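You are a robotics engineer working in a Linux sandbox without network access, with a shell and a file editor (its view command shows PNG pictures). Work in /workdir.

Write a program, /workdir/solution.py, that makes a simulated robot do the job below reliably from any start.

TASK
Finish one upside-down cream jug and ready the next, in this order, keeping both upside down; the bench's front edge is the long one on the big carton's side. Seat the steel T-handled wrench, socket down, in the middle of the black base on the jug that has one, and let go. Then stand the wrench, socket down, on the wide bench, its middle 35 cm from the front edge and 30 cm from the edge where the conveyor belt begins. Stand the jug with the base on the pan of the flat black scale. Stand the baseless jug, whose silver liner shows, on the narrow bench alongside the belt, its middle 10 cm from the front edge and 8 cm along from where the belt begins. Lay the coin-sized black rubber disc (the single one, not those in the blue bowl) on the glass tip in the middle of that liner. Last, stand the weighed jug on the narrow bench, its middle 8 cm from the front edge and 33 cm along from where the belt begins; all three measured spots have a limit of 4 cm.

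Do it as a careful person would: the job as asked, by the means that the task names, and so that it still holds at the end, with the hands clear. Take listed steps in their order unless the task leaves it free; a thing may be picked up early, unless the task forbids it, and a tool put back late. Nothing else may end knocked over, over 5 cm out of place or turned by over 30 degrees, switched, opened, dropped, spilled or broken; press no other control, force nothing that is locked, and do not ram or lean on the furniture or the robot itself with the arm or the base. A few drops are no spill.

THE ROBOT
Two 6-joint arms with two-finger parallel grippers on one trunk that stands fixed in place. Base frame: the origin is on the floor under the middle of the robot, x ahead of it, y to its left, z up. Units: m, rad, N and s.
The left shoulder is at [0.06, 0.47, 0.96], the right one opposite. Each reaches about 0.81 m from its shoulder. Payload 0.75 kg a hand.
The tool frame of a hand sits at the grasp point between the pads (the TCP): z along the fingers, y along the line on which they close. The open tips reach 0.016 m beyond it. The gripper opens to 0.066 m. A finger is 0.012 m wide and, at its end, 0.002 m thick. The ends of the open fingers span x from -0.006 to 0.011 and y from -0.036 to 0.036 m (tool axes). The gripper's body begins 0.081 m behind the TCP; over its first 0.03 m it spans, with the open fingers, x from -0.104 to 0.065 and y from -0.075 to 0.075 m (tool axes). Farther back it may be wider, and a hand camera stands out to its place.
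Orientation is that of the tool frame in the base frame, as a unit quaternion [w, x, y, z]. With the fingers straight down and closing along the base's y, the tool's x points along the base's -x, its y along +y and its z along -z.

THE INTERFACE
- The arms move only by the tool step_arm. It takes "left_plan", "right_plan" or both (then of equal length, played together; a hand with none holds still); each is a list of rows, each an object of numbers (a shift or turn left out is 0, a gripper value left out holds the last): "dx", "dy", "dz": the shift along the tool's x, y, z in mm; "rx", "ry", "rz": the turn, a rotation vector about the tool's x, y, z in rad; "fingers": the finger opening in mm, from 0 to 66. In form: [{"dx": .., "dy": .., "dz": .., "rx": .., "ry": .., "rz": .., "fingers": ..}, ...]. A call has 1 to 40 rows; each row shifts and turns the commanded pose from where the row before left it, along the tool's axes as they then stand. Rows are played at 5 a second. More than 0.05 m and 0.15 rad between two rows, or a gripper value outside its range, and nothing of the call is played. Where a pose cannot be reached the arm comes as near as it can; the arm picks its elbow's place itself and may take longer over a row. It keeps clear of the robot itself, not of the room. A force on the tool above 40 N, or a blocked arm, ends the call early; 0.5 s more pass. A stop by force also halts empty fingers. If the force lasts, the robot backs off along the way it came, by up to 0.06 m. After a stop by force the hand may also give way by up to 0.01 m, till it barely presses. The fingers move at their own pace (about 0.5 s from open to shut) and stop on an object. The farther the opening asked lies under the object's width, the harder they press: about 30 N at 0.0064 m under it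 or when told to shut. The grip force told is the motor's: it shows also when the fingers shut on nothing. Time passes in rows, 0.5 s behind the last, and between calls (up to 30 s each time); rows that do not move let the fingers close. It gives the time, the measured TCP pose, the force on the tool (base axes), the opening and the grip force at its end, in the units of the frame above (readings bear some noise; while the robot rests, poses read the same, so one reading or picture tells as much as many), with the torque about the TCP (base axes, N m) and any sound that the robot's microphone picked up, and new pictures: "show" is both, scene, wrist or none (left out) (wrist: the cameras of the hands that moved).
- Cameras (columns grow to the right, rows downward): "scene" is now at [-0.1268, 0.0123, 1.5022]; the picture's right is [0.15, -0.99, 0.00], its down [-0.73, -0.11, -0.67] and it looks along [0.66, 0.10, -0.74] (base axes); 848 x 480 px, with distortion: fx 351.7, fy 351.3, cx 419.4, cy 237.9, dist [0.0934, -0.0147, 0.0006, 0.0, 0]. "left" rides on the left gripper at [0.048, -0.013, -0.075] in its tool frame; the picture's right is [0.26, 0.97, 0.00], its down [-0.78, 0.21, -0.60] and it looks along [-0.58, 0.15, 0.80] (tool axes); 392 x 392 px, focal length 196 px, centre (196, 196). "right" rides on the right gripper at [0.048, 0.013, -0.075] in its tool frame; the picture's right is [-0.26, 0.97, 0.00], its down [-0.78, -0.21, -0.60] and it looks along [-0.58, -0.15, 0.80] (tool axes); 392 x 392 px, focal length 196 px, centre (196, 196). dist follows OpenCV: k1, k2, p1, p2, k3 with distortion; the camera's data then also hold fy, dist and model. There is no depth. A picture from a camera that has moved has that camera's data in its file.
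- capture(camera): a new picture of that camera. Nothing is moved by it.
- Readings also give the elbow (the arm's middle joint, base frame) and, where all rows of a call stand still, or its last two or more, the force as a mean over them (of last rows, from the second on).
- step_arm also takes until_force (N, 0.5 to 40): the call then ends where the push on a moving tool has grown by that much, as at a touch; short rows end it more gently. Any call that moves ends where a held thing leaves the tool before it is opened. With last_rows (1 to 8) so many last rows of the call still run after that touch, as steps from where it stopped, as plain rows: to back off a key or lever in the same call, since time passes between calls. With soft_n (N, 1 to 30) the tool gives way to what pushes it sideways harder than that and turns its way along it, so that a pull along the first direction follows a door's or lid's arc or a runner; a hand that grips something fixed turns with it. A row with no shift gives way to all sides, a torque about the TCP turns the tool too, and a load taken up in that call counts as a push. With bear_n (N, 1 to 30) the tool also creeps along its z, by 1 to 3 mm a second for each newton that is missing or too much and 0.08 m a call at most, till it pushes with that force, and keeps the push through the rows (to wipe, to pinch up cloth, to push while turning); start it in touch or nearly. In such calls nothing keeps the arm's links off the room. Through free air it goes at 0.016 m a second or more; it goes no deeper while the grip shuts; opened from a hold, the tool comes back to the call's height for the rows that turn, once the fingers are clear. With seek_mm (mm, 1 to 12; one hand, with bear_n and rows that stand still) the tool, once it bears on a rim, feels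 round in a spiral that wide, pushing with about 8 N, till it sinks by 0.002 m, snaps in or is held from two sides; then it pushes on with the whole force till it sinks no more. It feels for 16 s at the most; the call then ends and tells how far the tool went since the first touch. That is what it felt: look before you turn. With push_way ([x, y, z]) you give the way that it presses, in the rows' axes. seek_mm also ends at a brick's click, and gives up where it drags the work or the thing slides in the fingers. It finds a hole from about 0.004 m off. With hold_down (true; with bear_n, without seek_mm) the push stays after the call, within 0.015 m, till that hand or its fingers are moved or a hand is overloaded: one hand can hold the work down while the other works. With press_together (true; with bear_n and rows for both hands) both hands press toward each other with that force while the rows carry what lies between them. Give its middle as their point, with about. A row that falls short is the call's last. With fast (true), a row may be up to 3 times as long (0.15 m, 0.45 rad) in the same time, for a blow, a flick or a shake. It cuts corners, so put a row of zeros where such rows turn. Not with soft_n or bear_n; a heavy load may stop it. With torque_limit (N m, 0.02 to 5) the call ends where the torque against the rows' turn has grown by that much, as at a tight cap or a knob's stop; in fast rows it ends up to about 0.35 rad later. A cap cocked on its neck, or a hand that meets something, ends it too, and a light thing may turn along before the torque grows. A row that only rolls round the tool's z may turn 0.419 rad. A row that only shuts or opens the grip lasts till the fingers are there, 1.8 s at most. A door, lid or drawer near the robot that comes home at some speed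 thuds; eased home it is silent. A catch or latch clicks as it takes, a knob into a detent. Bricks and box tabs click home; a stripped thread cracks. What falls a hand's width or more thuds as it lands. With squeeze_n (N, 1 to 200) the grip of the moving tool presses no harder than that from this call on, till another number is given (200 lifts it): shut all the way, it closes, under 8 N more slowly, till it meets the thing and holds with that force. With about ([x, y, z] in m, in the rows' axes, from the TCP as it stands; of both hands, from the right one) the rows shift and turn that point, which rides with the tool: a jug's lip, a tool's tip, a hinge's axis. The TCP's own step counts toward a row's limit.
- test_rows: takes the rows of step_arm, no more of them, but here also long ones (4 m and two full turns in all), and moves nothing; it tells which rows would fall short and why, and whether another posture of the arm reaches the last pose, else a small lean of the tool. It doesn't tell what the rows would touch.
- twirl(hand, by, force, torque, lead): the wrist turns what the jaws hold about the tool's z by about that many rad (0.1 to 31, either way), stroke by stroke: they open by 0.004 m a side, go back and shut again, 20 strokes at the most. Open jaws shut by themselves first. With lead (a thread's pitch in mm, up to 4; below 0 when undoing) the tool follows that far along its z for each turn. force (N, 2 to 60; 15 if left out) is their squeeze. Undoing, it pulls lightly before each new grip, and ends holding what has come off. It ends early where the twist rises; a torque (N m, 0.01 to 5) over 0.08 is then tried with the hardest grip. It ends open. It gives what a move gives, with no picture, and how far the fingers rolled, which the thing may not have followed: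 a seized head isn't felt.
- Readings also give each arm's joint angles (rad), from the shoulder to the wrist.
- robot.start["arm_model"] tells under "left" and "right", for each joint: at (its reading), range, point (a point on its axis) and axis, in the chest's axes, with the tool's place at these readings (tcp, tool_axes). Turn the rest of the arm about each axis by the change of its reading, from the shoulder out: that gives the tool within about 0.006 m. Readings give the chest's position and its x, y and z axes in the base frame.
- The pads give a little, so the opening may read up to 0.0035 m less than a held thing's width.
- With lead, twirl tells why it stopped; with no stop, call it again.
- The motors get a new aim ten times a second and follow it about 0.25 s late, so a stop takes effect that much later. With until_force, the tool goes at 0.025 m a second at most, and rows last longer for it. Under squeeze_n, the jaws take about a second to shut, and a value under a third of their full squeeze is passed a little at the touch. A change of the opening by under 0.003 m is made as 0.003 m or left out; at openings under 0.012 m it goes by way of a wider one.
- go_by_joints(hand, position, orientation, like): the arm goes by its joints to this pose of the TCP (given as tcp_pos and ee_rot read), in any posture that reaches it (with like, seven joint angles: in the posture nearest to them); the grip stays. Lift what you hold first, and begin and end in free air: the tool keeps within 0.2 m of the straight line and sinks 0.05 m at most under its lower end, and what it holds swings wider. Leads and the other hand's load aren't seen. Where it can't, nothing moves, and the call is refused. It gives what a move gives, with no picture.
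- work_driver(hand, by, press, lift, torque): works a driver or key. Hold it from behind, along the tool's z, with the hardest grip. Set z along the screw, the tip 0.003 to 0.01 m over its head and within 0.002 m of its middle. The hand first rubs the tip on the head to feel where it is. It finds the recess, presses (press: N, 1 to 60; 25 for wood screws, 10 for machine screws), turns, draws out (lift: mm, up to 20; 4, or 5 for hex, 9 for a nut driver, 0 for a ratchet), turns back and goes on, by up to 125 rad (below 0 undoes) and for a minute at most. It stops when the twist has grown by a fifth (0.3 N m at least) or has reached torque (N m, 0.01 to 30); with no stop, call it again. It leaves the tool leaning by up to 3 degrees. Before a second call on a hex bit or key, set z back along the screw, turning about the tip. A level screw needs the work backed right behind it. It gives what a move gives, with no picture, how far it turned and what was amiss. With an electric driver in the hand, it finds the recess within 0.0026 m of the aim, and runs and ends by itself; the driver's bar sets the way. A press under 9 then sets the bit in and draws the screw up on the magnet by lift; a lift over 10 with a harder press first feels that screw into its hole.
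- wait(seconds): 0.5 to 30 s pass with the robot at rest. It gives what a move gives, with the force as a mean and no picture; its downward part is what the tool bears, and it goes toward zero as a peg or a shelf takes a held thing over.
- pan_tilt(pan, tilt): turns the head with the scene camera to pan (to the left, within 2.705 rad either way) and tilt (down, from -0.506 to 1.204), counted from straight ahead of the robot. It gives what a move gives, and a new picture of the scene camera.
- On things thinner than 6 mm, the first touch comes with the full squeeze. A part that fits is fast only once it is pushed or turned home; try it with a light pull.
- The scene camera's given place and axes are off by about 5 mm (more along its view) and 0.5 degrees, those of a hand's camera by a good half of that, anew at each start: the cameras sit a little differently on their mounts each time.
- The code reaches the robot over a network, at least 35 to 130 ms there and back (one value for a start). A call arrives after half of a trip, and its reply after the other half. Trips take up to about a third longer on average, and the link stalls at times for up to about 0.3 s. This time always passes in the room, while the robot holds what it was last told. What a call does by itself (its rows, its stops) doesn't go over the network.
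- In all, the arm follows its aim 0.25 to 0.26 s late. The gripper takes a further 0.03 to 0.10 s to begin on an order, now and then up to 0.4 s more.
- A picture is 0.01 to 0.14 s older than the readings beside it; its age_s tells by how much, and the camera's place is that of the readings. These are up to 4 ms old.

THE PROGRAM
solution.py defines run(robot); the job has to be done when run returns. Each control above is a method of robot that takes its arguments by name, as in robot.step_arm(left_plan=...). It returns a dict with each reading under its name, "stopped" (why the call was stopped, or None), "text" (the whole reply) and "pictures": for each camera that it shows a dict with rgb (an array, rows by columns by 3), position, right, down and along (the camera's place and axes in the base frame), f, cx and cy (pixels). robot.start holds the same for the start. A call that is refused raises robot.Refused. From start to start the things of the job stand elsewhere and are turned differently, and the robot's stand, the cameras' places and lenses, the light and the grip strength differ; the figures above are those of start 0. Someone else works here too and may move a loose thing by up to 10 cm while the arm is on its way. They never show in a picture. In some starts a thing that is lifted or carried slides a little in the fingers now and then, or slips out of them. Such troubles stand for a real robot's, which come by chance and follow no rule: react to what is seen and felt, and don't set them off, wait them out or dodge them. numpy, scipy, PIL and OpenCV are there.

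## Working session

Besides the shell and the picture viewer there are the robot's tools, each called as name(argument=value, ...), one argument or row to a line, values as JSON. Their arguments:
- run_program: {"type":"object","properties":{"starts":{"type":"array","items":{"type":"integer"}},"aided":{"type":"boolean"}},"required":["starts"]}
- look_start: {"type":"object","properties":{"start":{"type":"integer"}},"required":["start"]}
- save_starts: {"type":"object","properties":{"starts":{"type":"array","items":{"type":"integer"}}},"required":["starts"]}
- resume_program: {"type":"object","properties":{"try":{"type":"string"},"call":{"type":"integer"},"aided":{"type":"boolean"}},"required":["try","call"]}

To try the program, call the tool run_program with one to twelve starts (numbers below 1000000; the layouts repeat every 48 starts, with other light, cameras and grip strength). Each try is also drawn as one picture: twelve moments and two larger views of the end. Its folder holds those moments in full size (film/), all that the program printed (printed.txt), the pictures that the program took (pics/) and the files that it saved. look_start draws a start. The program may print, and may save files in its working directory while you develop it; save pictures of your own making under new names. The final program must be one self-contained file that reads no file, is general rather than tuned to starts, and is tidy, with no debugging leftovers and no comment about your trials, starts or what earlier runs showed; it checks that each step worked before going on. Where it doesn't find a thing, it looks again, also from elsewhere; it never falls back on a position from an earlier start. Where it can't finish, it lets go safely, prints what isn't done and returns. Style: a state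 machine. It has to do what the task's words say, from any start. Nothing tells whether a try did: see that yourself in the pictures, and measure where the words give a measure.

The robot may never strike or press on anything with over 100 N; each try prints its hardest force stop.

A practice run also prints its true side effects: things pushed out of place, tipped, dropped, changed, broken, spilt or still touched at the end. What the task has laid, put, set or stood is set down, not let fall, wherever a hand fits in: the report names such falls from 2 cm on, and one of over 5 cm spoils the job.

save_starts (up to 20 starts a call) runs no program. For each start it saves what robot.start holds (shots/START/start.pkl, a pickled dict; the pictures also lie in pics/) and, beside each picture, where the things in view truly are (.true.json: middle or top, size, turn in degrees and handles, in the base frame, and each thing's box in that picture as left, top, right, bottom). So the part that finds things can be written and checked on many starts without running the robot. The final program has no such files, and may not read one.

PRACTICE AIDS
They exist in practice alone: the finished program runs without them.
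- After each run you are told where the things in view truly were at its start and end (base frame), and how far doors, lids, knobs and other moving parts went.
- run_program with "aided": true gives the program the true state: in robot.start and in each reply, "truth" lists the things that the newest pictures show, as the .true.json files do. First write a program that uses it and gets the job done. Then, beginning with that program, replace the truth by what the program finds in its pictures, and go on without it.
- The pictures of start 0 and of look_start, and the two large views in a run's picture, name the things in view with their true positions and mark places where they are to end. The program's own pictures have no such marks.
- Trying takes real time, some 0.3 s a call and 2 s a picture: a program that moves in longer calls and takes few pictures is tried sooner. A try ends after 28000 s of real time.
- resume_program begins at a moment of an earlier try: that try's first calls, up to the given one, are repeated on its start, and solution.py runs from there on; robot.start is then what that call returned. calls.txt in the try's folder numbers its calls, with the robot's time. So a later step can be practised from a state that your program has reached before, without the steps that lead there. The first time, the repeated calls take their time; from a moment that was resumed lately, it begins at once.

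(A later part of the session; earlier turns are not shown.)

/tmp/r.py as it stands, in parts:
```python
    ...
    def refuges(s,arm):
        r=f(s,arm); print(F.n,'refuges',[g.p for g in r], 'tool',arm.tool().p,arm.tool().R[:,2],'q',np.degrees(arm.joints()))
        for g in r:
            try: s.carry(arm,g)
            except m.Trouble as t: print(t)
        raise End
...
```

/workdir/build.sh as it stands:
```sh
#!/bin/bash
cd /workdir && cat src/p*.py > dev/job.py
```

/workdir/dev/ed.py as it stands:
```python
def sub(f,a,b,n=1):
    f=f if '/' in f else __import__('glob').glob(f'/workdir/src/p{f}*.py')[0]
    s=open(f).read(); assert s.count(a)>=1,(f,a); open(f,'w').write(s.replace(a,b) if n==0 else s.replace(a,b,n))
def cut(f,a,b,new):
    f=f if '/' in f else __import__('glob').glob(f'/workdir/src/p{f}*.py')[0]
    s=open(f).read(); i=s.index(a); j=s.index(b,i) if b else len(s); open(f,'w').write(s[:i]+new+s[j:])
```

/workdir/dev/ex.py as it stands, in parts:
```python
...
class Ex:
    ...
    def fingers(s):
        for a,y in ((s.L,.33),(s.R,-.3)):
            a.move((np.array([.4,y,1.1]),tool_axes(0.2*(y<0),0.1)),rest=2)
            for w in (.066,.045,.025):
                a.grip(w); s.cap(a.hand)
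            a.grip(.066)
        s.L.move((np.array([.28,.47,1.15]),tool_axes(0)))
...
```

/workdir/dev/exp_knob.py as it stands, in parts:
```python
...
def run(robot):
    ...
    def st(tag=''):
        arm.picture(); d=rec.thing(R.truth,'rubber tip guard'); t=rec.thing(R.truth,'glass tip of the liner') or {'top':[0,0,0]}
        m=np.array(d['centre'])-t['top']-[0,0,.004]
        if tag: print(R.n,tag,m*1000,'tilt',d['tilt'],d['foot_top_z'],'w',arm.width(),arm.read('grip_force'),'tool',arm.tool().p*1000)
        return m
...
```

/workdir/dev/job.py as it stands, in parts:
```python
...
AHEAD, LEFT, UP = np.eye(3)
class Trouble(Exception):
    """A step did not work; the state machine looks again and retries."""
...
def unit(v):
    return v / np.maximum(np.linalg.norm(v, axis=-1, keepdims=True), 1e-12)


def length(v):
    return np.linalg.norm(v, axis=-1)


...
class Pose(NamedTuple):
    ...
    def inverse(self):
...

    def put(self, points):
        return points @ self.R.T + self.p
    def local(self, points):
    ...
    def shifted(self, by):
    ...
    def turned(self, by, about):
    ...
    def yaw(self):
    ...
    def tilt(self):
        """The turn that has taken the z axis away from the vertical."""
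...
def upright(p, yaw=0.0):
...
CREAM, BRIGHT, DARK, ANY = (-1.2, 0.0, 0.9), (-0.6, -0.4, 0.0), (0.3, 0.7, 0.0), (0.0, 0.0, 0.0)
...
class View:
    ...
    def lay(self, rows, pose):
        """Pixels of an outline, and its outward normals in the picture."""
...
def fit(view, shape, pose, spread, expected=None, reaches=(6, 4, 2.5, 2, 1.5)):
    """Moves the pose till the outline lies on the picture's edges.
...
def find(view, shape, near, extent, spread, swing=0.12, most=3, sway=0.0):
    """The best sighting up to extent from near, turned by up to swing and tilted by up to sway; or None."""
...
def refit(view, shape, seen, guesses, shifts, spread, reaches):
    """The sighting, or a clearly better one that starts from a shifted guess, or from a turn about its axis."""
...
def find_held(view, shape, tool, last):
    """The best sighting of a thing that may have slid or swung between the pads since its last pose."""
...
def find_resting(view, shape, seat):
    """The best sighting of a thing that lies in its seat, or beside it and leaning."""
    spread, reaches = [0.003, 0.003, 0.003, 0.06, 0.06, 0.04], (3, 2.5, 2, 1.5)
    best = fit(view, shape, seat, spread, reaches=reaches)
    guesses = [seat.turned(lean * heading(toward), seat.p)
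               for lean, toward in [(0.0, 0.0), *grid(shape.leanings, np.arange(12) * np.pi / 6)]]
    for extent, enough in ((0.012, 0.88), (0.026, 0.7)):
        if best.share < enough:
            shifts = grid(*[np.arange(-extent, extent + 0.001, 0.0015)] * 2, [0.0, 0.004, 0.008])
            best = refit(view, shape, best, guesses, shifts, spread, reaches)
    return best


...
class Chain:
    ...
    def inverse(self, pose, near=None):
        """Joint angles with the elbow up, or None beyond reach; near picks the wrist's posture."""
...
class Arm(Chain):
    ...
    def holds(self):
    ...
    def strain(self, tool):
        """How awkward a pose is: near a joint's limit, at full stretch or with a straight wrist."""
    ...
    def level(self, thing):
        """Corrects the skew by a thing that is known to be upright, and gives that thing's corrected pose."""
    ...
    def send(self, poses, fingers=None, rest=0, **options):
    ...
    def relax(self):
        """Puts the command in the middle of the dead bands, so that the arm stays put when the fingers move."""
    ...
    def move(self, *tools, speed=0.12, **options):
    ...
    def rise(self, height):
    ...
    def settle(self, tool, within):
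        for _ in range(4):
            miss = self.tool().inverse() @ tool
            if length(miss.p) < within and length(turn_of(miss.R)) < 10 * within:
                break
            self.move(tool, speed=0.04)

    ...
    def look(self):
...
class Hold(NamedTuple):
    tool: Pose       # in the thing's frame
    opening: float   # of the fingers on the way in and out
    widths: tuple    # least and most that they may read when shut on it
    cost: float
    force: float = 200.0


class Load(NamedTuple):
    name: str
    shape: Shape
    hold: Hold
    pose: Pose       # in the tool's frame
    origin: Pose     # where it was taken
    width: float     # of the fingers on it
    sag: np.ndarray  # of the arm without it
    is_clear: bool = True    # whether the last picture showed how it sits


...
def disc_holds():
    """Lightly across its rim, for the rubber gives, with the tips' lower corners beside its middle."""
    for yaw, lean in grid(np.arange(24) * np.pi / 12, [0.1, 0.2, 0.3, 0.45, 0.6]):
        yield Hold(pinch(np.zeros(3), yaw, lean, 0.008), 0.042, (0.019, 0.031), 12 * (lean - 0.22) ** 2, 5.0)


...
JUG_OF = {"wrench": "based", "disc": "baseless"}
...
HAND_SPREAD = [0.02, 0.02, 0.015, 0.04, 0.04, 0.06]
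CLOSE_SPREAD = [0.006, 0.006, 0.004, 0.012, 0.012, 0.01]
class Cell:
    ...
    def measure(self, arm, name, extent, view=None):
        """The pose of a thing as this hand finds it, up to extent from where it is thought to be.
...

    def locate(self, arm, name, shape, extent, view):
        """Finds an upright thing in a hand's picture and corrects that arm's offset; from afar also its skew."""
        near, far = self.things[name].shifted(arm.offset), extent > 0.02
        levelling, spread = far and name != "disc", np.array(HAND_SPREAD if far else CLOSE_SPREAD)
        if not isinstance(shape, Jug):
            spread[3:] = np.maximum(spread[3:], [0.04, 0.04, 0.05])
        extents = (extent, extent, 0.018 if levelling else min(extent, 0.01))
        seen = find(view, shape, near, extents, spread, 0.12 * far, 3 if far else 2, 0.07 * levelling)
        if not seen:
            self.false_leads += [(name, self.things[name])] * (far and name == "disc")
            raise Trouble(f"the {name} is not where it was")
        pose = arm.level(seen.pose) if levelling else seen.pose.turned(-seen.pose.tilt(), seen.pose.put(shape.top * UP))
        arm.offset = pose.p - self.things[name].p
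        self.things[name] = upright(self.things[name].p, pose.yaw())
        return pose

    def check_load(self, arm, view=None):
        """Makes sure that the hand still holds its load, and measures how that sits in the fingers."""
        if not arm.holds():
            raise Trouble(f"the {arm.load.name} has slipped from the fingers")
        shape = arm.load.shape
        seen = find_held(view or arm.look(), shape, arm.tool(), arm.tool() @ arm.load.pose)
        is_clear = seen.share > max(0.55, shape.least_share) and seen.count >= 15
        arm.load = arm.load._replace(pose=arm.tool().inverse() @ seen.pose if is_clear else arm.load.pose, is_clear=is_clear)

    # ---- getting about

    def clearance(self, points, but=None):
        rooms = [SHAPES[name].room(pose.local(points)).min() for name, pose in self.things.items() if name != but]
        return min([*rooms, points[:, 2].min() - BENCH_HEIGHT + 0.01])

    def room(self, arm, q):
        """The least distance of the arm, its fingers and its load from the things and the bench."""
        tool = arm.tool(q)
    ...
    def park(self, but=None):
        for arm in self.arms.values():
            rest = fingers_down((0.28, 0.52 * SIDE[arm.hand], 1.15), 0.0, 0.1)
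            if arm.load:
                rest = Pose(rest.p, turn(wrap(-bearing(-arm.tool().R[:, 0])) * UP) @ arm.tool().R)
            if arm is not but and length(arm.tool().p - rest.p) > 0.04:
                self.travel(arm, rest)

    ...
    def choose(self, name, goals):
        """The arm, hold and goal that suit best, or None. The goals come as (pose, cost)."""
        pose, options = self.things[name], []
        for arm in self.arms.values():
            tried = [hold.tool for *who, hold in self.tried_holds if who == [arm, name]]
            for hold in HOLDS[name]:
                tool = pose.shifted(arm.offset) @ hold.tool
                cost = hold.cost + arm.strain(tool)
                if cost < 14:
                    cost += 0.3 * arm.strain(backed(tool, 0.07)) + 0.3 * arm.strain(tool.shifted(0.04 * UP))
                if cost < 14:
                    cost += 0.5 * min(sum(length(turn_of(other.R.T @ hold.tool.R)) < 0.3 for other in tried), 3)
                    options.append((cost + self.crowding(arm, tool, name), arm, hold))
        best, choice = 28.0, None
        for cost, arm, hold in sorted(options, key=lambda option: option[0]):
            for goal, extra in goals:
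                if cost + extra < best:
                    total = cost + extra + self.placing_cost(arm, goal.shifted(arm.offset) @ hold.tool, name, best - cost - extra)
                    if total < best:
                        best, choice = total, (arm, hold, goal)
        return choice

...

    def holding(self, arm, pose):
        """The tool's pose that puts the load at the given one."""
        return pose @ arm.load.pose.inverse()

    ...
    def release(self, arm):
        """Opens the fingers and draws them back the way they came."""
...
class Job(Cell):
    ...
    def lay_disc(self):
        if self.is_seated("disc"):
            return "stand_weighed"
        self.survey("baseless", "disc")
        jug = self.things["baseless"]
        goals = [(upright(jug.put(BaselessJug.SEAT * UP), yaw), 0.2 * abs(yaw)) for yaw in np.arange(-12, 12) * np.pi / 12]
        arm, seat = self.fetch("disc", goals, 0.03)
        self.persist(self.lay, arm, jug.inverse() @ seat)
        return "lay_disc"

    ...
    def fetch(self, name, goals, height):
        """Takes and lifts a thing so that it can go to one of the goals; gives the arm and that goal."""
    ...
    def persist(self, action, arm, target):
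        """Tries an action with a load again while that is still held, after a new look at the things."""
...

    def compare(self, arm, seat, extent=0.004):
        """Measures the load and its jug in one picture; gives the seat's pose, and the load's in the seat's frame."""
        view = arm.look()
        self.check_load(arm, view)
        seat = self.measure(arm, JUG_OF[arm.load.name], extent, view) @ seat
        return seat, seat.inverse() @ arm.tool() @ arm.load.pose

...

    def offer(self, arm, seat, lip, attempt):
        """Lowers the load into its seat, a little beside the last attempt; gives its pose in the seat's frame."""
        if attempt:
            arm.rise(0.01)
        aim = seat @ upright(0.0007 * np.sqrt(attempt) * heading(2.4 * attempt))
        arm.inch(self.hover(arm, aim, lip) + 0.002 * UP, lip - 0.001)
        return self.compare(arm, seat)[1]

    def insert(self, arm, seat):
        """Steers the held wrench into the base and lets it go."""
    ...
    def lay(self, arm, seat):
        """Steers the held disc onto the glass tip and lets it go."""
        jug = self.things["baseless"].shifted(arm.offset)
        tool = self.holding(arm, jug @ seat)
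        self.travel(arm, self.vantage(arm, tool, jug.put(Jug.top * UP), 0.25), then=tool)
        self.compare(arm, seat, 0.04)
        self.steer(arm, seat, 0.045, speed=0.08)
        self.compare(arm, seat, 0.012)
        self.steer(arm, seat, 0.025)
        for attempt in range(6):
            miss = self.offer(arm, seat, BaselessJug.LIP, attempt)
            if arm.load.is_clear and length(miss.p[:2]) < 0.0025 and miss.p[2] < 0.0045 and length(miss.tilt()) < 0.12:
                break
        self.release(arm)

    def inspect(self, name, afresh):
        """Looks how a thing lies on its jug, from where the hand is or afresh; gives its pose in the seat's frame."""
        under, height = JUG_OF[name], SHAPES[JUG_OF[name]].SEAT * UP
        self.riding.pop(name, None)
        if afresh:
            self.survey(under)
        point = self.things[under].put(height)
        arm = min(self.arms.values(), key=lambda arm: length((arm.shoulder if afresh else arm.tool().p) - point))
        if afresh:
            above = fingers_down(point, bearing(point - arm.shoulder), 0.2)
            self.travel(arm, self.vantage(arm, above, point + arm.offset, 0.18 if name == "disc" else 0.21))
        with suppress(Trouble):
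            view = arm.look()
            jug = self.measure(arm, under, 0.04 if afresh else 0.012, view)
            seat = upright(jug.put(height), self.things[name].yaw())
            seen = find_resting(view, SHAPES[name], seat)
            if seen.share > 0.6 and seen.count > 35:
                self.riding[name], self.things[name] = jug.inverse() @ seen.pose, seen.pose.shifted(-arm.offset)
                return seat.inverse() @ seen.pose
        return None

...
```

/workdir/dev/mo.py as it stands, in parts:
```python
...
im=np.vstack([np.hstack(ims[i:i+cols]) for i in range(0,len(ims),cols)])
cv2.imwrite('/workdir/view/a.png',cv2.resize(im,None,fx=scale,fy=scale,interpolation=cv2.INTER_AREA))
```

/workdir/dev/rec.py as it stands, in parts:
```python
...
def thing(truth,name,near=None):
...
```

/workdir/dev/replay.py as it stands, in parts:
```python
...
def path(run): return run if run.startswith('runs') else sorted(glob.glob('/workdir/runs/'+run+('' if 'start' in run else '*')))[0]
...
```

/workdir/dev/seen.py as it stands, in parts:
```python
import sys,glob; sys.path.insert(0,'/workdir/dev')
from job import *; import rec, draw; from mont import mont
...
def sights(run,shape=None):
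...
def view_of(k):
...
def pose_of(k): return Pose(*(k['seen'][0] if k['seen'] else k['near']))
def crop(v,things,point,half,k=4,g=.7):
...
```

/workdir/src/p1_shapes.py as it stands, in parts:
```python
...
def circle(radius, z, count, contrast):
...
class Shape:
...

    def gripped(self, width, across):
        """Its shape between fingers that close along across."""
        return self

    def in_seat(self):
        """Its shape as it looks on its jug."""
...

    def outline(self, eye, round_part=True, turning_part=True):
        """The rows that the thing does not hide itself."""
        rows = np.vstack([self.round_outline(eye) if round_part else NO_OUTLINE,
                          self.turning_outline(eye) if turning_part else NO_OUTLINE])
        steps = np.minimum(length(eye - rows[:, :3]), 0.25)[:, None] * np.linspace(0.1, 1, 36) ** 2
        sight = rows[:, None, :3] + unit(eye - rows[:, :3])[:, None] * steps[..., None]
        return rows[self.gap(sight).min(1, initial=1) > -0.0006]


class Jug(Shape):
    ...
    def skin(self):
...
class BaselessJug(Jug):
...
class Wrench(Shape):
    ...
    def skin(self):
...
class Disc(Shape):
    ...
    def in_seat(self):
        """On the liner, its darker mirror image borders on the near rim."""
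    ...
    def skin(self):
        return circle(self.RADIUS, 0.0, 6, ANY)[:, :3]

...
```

```bash
cd /workdir; PYTHONPATH=dev python3 - <<'E'
from ed import *
cut('5',"    def locate(self, arm","    # ---- getting about",'''    def locate(self, arm, name, shape, extent, view):
        """Finds an upright thing in a hand's picture and corrects that arm's offset.

        It also corrects the skew where all of the thing shows large: the disc from near, the others from afar."""
        near, far, is_disc = self.things[name].shifted(arm.offset), extent > 0.02, name == "disc"
        spread, swaying = np.array(HAND_SPREAD if far else CLOSE_SPREAD), far and not is_disc
        if not isinstance(shape, Jug):
            spread[3:] = np.maximum(spread[3:], [0.07, 0.07, 0.05] if is_disc else [0.04, 0.04, 0.05])
        extents = (extent, extent, 0.018 if swaying else min(extent, 0.01))
        seen = find(view, shape, near, extents, spread, 0.12 * far, 3 if far else 2, 0.07 * swaying)
        if not seen:
            self.false_leads += [(name, self.things[name])] * (far and is_disc)
            raise Trouble(f"the {name} is not where it was")
        pose = arm.level(seen.pose) if far != is_disc else seen.pose.turned(-seen.pose.tilt(), seen.pose.put(shape.top * UP))
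        arm.offset = pose.p - self.things[name].p
        self.things[name] = upright(self.things[name].p, pose.yaw())
        return pose

    def check_load(self, arm, view=None, in_seat=False):
        """Makes sure that the hand still holds its load, and measures how that sits in the fingers."""
        load, tool = arm.load, arm.tool()
        if not arm.holds():
            raise Trouble(f"the {load.name} has slipped from the fingers")
        seen = find_held(view or arm.look(), load.shape.in_seat() if in_seat else load.shape, tool, tool @ load.pose)
        if seen.share > 0.58 and seen.count >= 15:
            pose = tool.inverse() @ seen.pose
            is_askew = length((load.hold.tool @ pose).tilt()) > load.hold.play
            arm.load = load._replace(pose=load.pose if is_askew else pose, is_askew=is_askew)

''')
sub('4','''    force: float = 200.0
''','''    force: float = 200.0
    play: float = np.pi    # how far the thing may swing in it and still be handled well
''')
sub('4',"    is_clear: bool = True    # whether the last picture showed how it sits","    is_askew: bool = False")
sub('4',"12 * (lean - 0.22) ** 2, 5.0)","12 * (lean - 0.22) ** 2, 5.0, 0.24)")
cut('5',"        for _ in range(4):\n            arm.move((pose @ hold.tool).shifted(0.012 * UP)","    def holding(",'''        for press in (0.008, 0.009, 0.01, 0.011):
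            arm.move((pose @ hold.tool).shifted(0.012 * UP), speed=0.04)
            arm.move((pose @ hold.tool).shifted(0.005 * UP), speed=0.03)
            arm.send([arm.aim.shifted(-press * UP)])
            arm.relax()
            pose = self.measure(arm, "disc", 0.006)
            back, aside, deep = (pose @ hold.tool).local(arm.tool().p)
            if -0.003 < back < 0.002 and abs(aside) < 0.0025 and deep > -0.0008:
                break
        return pose

''')
sub('6','''        arm, seat = self.fetch("disc", goals, 0.03)
        self.persist(self.lay, arm, jug.inverse() @ seat)
''','''        arm, seat = self.fetch("disc", goals, 0.03)
        self.lay(arm, jug.inverse() @ seat)
''')
sub('6','''    def compare(self, arm, seat, extent=0.004):
        """Measures the load and its jug in one picture; gives the seat's pose, and the load's in the seat's frame."""
        view = arm.look()
        self.check_load(arm, view)
''','''    def compare(self, arm, seat, extent=0.004, in_seat=False):
        """Measures the load and its jug in one picture; gives the seat's pose, and the load's in the seat's frame."""
        view = arm.look()
        self.check_load(arm, view, in_seat)
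        if arm.load.is_askew:
            raise Trouble(f"the {arm.load.name} sits askew in the fingers")
''')
sub('6',"        return self.compare(arm, seat)[1]\n","        return self.compare(arm, seat, in_seat=True)[1]\n")
sub('6',"def offer(self, arm, seat, lip, attempt):","def offer(self, arm, seat, lip, attempt=0):")
cut('6',"        for attempt in range(6):\n            miss = self.offer(arm, seat, BaselessJug","    def inspect(",'''        if self.offer(arm, seat, BaselessJug.LIP).p[2] > BaselessJug.LIP - 0.001:
            raise Trouble("the disc does not go onto the tip")
        self.release(arm)

''')
sub('6','''        for arm in self.arms.values():
            for goal in self.refuges(arm) if arm.holds() else ():
''','''        for arm in self.arms.values():
            with suppress(Trouble):
                if arm.holds() and arm.load.name in JUG_OF:
                    arm.rise(0.03)
            for goal in self.refuges(arm) if arm.holds() else ():
''')
sub('2',"    best = fit(view, shape, seat, spread, reaches=reaches)\n","    shape = shape.in_seat()\n    best = fit(view, shape, seat, spread, reaches=reaches)\n")
E
./build.sh; cat > /tmp/rs.py <<'E'
import sys,time; sys.path.insert(0,'/workdir/dev')
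from seen import *
ims=[]
for run in sys.argv[1:]:
    for k in sights(run,['Disc']):
        if k['how']!='rest': continue
        v=view_of(k); seat=Pose(*k['near']); d=rec.thing(k['truth'],'rubber tip guard'); t=rec.thing(k['truth'],'glass tip of the liner')
        s=find_resting(v,Disc(),seat); m=(np.array(d['centre'])-t['top'])*1000-[0,0,4] if t and d else 0
        o=pose_of(k)
        print(run[4:],k['n'],f"old {k['seen'][1]:.2f} t{np.degrees(length(o.tilt())):.0f} {(o.p-seat.p)*1000} new {s.share:.2f}/{s.count} t{np.degrees(length(s.pose.tilt())):.0f} {(s.pose.put(.0036*UP)-seat.p)*1000-[0,0,3.6]} true t{d and d['tilt']} {m}")
        ims.append(crop(v,[(Disc().in_seat(),s.pose)],s.pose.p,40,3)); cv2.putText(ims[-1],str(k['n']),(3,15),0,.5,(0,255,255))
ims=ims[:24]
while len(ims)%6: ims.append(ims[0]*0)
cv2.imwrite('/workdir/view/a.png',np.vstack([np.hstack(ims[i:i+6]) for i in range(0,len(ims),6)]))
E
./py /tmp/rs.py 024_start4 026_start4 028_start12 028_start6 028_start2 | head -34
```

```text
start4 211 old 0.51 t4 [ 0.9 -0.3  3.6] new 0.83/63 t25 [2.6 5.2 4. ] true t24 [1. 3. 6.]
start4 215 old 0.57 t2 [-1.9  3.   4.3] new 0.81/51 t25 [0.9 7.9 3.6] true t24 [1. 3. 6.]
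start4 675 old 0.88 t25 [3.2 0.8 5.3] new 0.88/66 t26 [5.1 0.8 4.5] true t24 [ 4. -1.  6.]
start4 679 old 0.94 t25 [4.2 4.7 2.2] new 0.89/57 t25 [6.3 5.  0.4] true t24 [ 4. -1.  6.]
start4 696 old 0.91 t24 [1.6 9.1 3.9] new 0.81/66 t25 [ 2.3 11.8  1.5] true t25 [ 1. 10.  4.]
start4 700 old 0.89 t25 [ 2.  10.5  1. ] new 0.81/57 t26 [ 1.9 12.3  0.4] true t25 [ 1. 10.  4.]
start4 716 old 0.91 t28 [0.8 1.9 3. ] new 0.88/70 t26 [0.5 6.3 3.9] true t25 [ 1. 10.  4.]
start4 720 old 0.84 t25 [-0.2  7.7  6.8] new 0.84/58 t26 [ 2.1 12.5  0.3] true t25 [ 1. 10.  4.]
start4 790 old 0.91 t0 [ 0.2 -0.6  0.1] new 0.74/56 t1 [ 1.  -1.6 -0.9] true t0 [0. 0. 1.]
start12 264 old 0.97 t2 [-0.1  0.8  1.8] new 0.82/61 t0 [0.4 2.3 0.7] true t0 [0. 0. 1.]
start6 396 old 0.76 t19 [ 0.2 -0.2  8.5] new 0.79/64 t21 [1.2 2.8 5. ] true t22 [1. 2. 5.]
start6 400 old 0.86 t21 [0.6 3.5 6.3] new 0.83/57 t23 [0.8 4.8 6.8] true t22 [1. 2. 5.]
start2 249 old 0.77 t25 [-5.5  5.4  3.1] new 0.71/44 t25 [-7.   5.9  2.6] true t26 [-7.  4.  5.]
start2 253 old 0.89 t26 [-5.7  5.4  6.1] new 0.81/55 t26 [-7.1  6.1  5.6] true t26 [-7.  4.  5.]
start2 272 old 0.81 t25 [-1.6  8.1  1.5] new 0.78/51 t25 [-3.5  7.5  4.2] true t26 [-4.  6.  5.]
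start2 276 old 0.91 t25 [-1.1  8.8  4.8] new 0.81/57 t25 [-2.   9.8  4.7] true t26 [-4.  6.  5.]
start2 485 old 0.84 t17 [ 15.7 -15.7  -1.9] new 0.75/54 t17 [ 16.3 -16.7  -1.9] true t15 [ 15. -17.  -2.]
start2 489 old 0.92 t19 [ 16.4 -14.3  -1.4] new 0.82/53 t19 [ 17.1 -15.2  -1.5] true t15 [ 15. -17.  -2.]
start2 713 old 0.70 t26 [8.5 5.2 2.1] new 0.80/60 t26 [11.6  6.5 -0. ] true t26 [8. 3. 5.]
start2 717 old 0.73 t26 [6.4 5.7 4.3] new 0.82/55 t26 [10.9  8.9 -0.7] true t26 [8. 3. 5.]
start2 736 old 0.74 t25 [10.3 -3.7  0.6] new 0.75/48 t25 [12.2 -4.4 -0.2] true t25 [10. -1.  4.]
start2 740 old 0.77 t24 [9.9 2.5 2. ] new 0.86/59 t25 [13.1  3.9 -0.5] true t25 [10. -1.  4.]
start2 961 old 0.60 t26 [-7.1 12.5  3.8] new 0.52/17 t26 [-8.4 11.9  7.6] true t79 [-44. -56. 175.]
start2 965 old 0.63 t6 [25.4 13.9  9. ] new 0.61/36 t6 [25.  13.5  9.2] true t164 [ 48.  28. -20.]
start2 988 old 0.64 t23 [26.  18.2  8.2] new 0.56/44 t31 [29.6 13.2  5.9] true t164 [ 48.  28. -20.]
start2 992 old 0.68 t22 [29.1 17.5  8.5] new 0.54/38 t28 [-5.3  9.8  2.8] true t164 [ 48.  28. -20.]
start2 1025 old 0.52 t29 [-2.2 -5.9  7.9] new 0.48/36 t29 [-12.6  -2.   -1. ] true t166 [ 50.  26. -20.]
start2 1029 old 0.51 t24 [-7.1  5.7 -0.7] new 0.51/32 t5 [27.2  6.1  9. ] true t166 [ 50.  26. -20.]
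```

View /workdir/view/a.png

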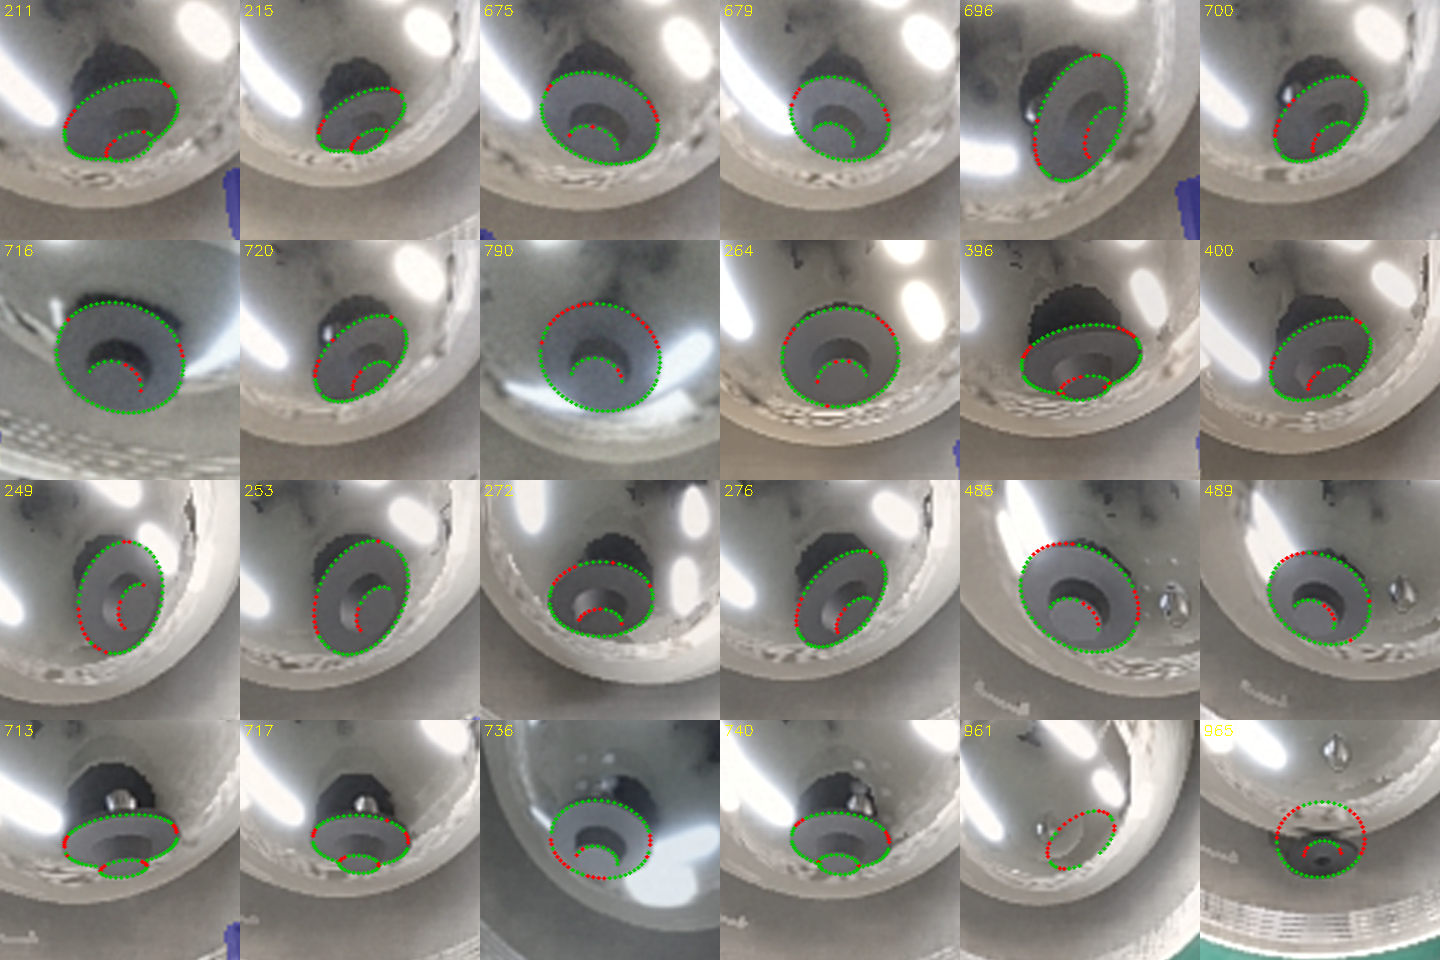

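```bash
cd /workdir; PYTHONPATH=dev python3 - <<'E'
from ed import *
sub('2',"    shape = shape.in_seat()\n    best = fit(view, shape, seat, spread, reaches=reaches)\n","    best = fit(view, shape, seat, spread, reaches=reaches)\n")
sub('2','''            best = refit(view, shape, best, guesses, shifts, spread, reaches)
    return best
''','''            best = refit(view, shape.in_seat(), best, guesses, shifts, spread, reaches)
    return best._replace(pose=seat @ shape.rested(seat.inverse() @ best.pose, seat.local(view.pose.p)))
''')
sub('1','''    def outline(self, eye, round_part=True, turning_part=True):
        """The rows that''','''    def rested(self, pose, eye):
        """A pose in its seat's frame, slid along the line of sight onto what it lies on."""
        return pose

    def outline(self, eye, round_part=True, turning_part=True):
        """The rows that''')
sub('1','''    def gripped(self, width, across):
        return Disc(''','''    def rested(self, pose, eye):
        slides = np.outer(np.linspace(-0.007, 0.007, 57), unit(pose.p - eye))
        rim, (wide, _, high) = pose.put(self.skin()) + slides[:, None], BaselessJug.LINER
        gaps = rim[..., 2] + 0.5 * high * (length(rim[..., :2]) / wide) ** 2
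        return pose.shifted(slides[np.abs(gaps.min(1) - 0.0015 * (length(pose.tilt()) < 0.1)).argmin()])

    def gripped(self, width, across):
        return Disc(''')
sub('1',"circle(self.RADIUS, 0.0, 6, ANY)","circle(self.RADIUS, 0.0, 16, ANY)")
sub('5',"                cost = hold.cost + arm.strain(tool)\n","                cost = hold.cost + arm.strain(tool) + 15 * abs(tool.R[2, 1] - hold.tool.R[2, 1])\n")
E
./build.sh; ./py /tmp/rs.py 024_start4 026_start4 028_start12 028_start6 028_start2 | head -22 | sed 's/old.*new//'
```

```text
start4 211  0.83/63 t25 [2.6 5.2 4. ] true t24 [1. 3. 6.]
start4 215  0.81/51 t25 [0.9 7.9 3.6] true t24 [1. 3. 6.]
start4 675  0.88/66 t26 [5.1 1.  4.3] true t24 [ 4. -1.  6.]
start4 679  0.89/57 t25 [4.7 3.1 4.5] true t24 [ 4. -1.  6.]
start4 696  0.81/66 t25 [ 1.7 11.2  2.8] true t25 [ 1. 10.  4.]
start4 700  0.81/57 t26 [ 0.8 10.9  3.2] true t25 [ 1. 10.  4.]
start4 716  0.88/70 t26 [0.4 6.7 4.1] true t25 [ 1. 10.  4.]
start4 720  0.84/58 t26 [ 1.  11.1  3.3] true t25 [ 1. 10.  4.]
start4 790  0.90/69 t1 [ 0.  -0.4  0.6] true t0 [0. 0. 1.]
start12 264  0.96/72 t2 [0.1 1.4 1. ] true t0 [0. 0. 1.]
start6 396  0.79/64 t21 [1.6 4.2 3.3] true t22 [1. 2. 5.]
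start6 400  0.83/57 t23 [2.1 6.4 3.4] true t22 [1. 2. 5.]
start2 249  0.71/44 t25 [-7.2  5.4  3.5] true t26 [-7.  4.  5.]
start2 253  0.81/55 t26 [-6.2  7.4  3.7] true t26 [-7.  4.  5.]
start2 272  0.78/51 t25 [-3.3  7.8  3.6] true t26 [-4.  6.  5.]
start2 276  0.81/57 t25 [-1.1 11.   3. ] true t26 [-4.  6.  5.]
start2 485  0.75/54 t17 [ 16.9 -16.2  -2.9] true t15 [ 15. -17.  -2.]
start2 489  0.82/53 t19 [ 17.6 -14.9  -2.3] true t15 [ 15. -17.  -2.]
start2 713  0.80/60 t26 [9.2 4.3 3.4] true t26 [8. 3. 5.]
start2 717  0.82/55 t26 [8.6 6.3 3.2] true t26 [8. 3. 5.]
start2 736  0.75/48 t25 [10.9 -2.1  3.1] true t25 [10. -1.  4.]
start2 740  0.86/59 t25 [11.2  1.9  2.7] true t25 [10. -1.  4.]
```

```bash
cd /workdir; PYTHONPATH=dev python3 - <<'E'
from ed import *
sub('1',"np.abs(gaps.min(1) - 0.0015 * (length(pose.tilt()) < 0.1)).argmin()","np.abs(gaps.min(1) - self.EDGE).argmin()")
E
./build.sh; cp dev/stub.py solution.py
```

```text
(no output)
```

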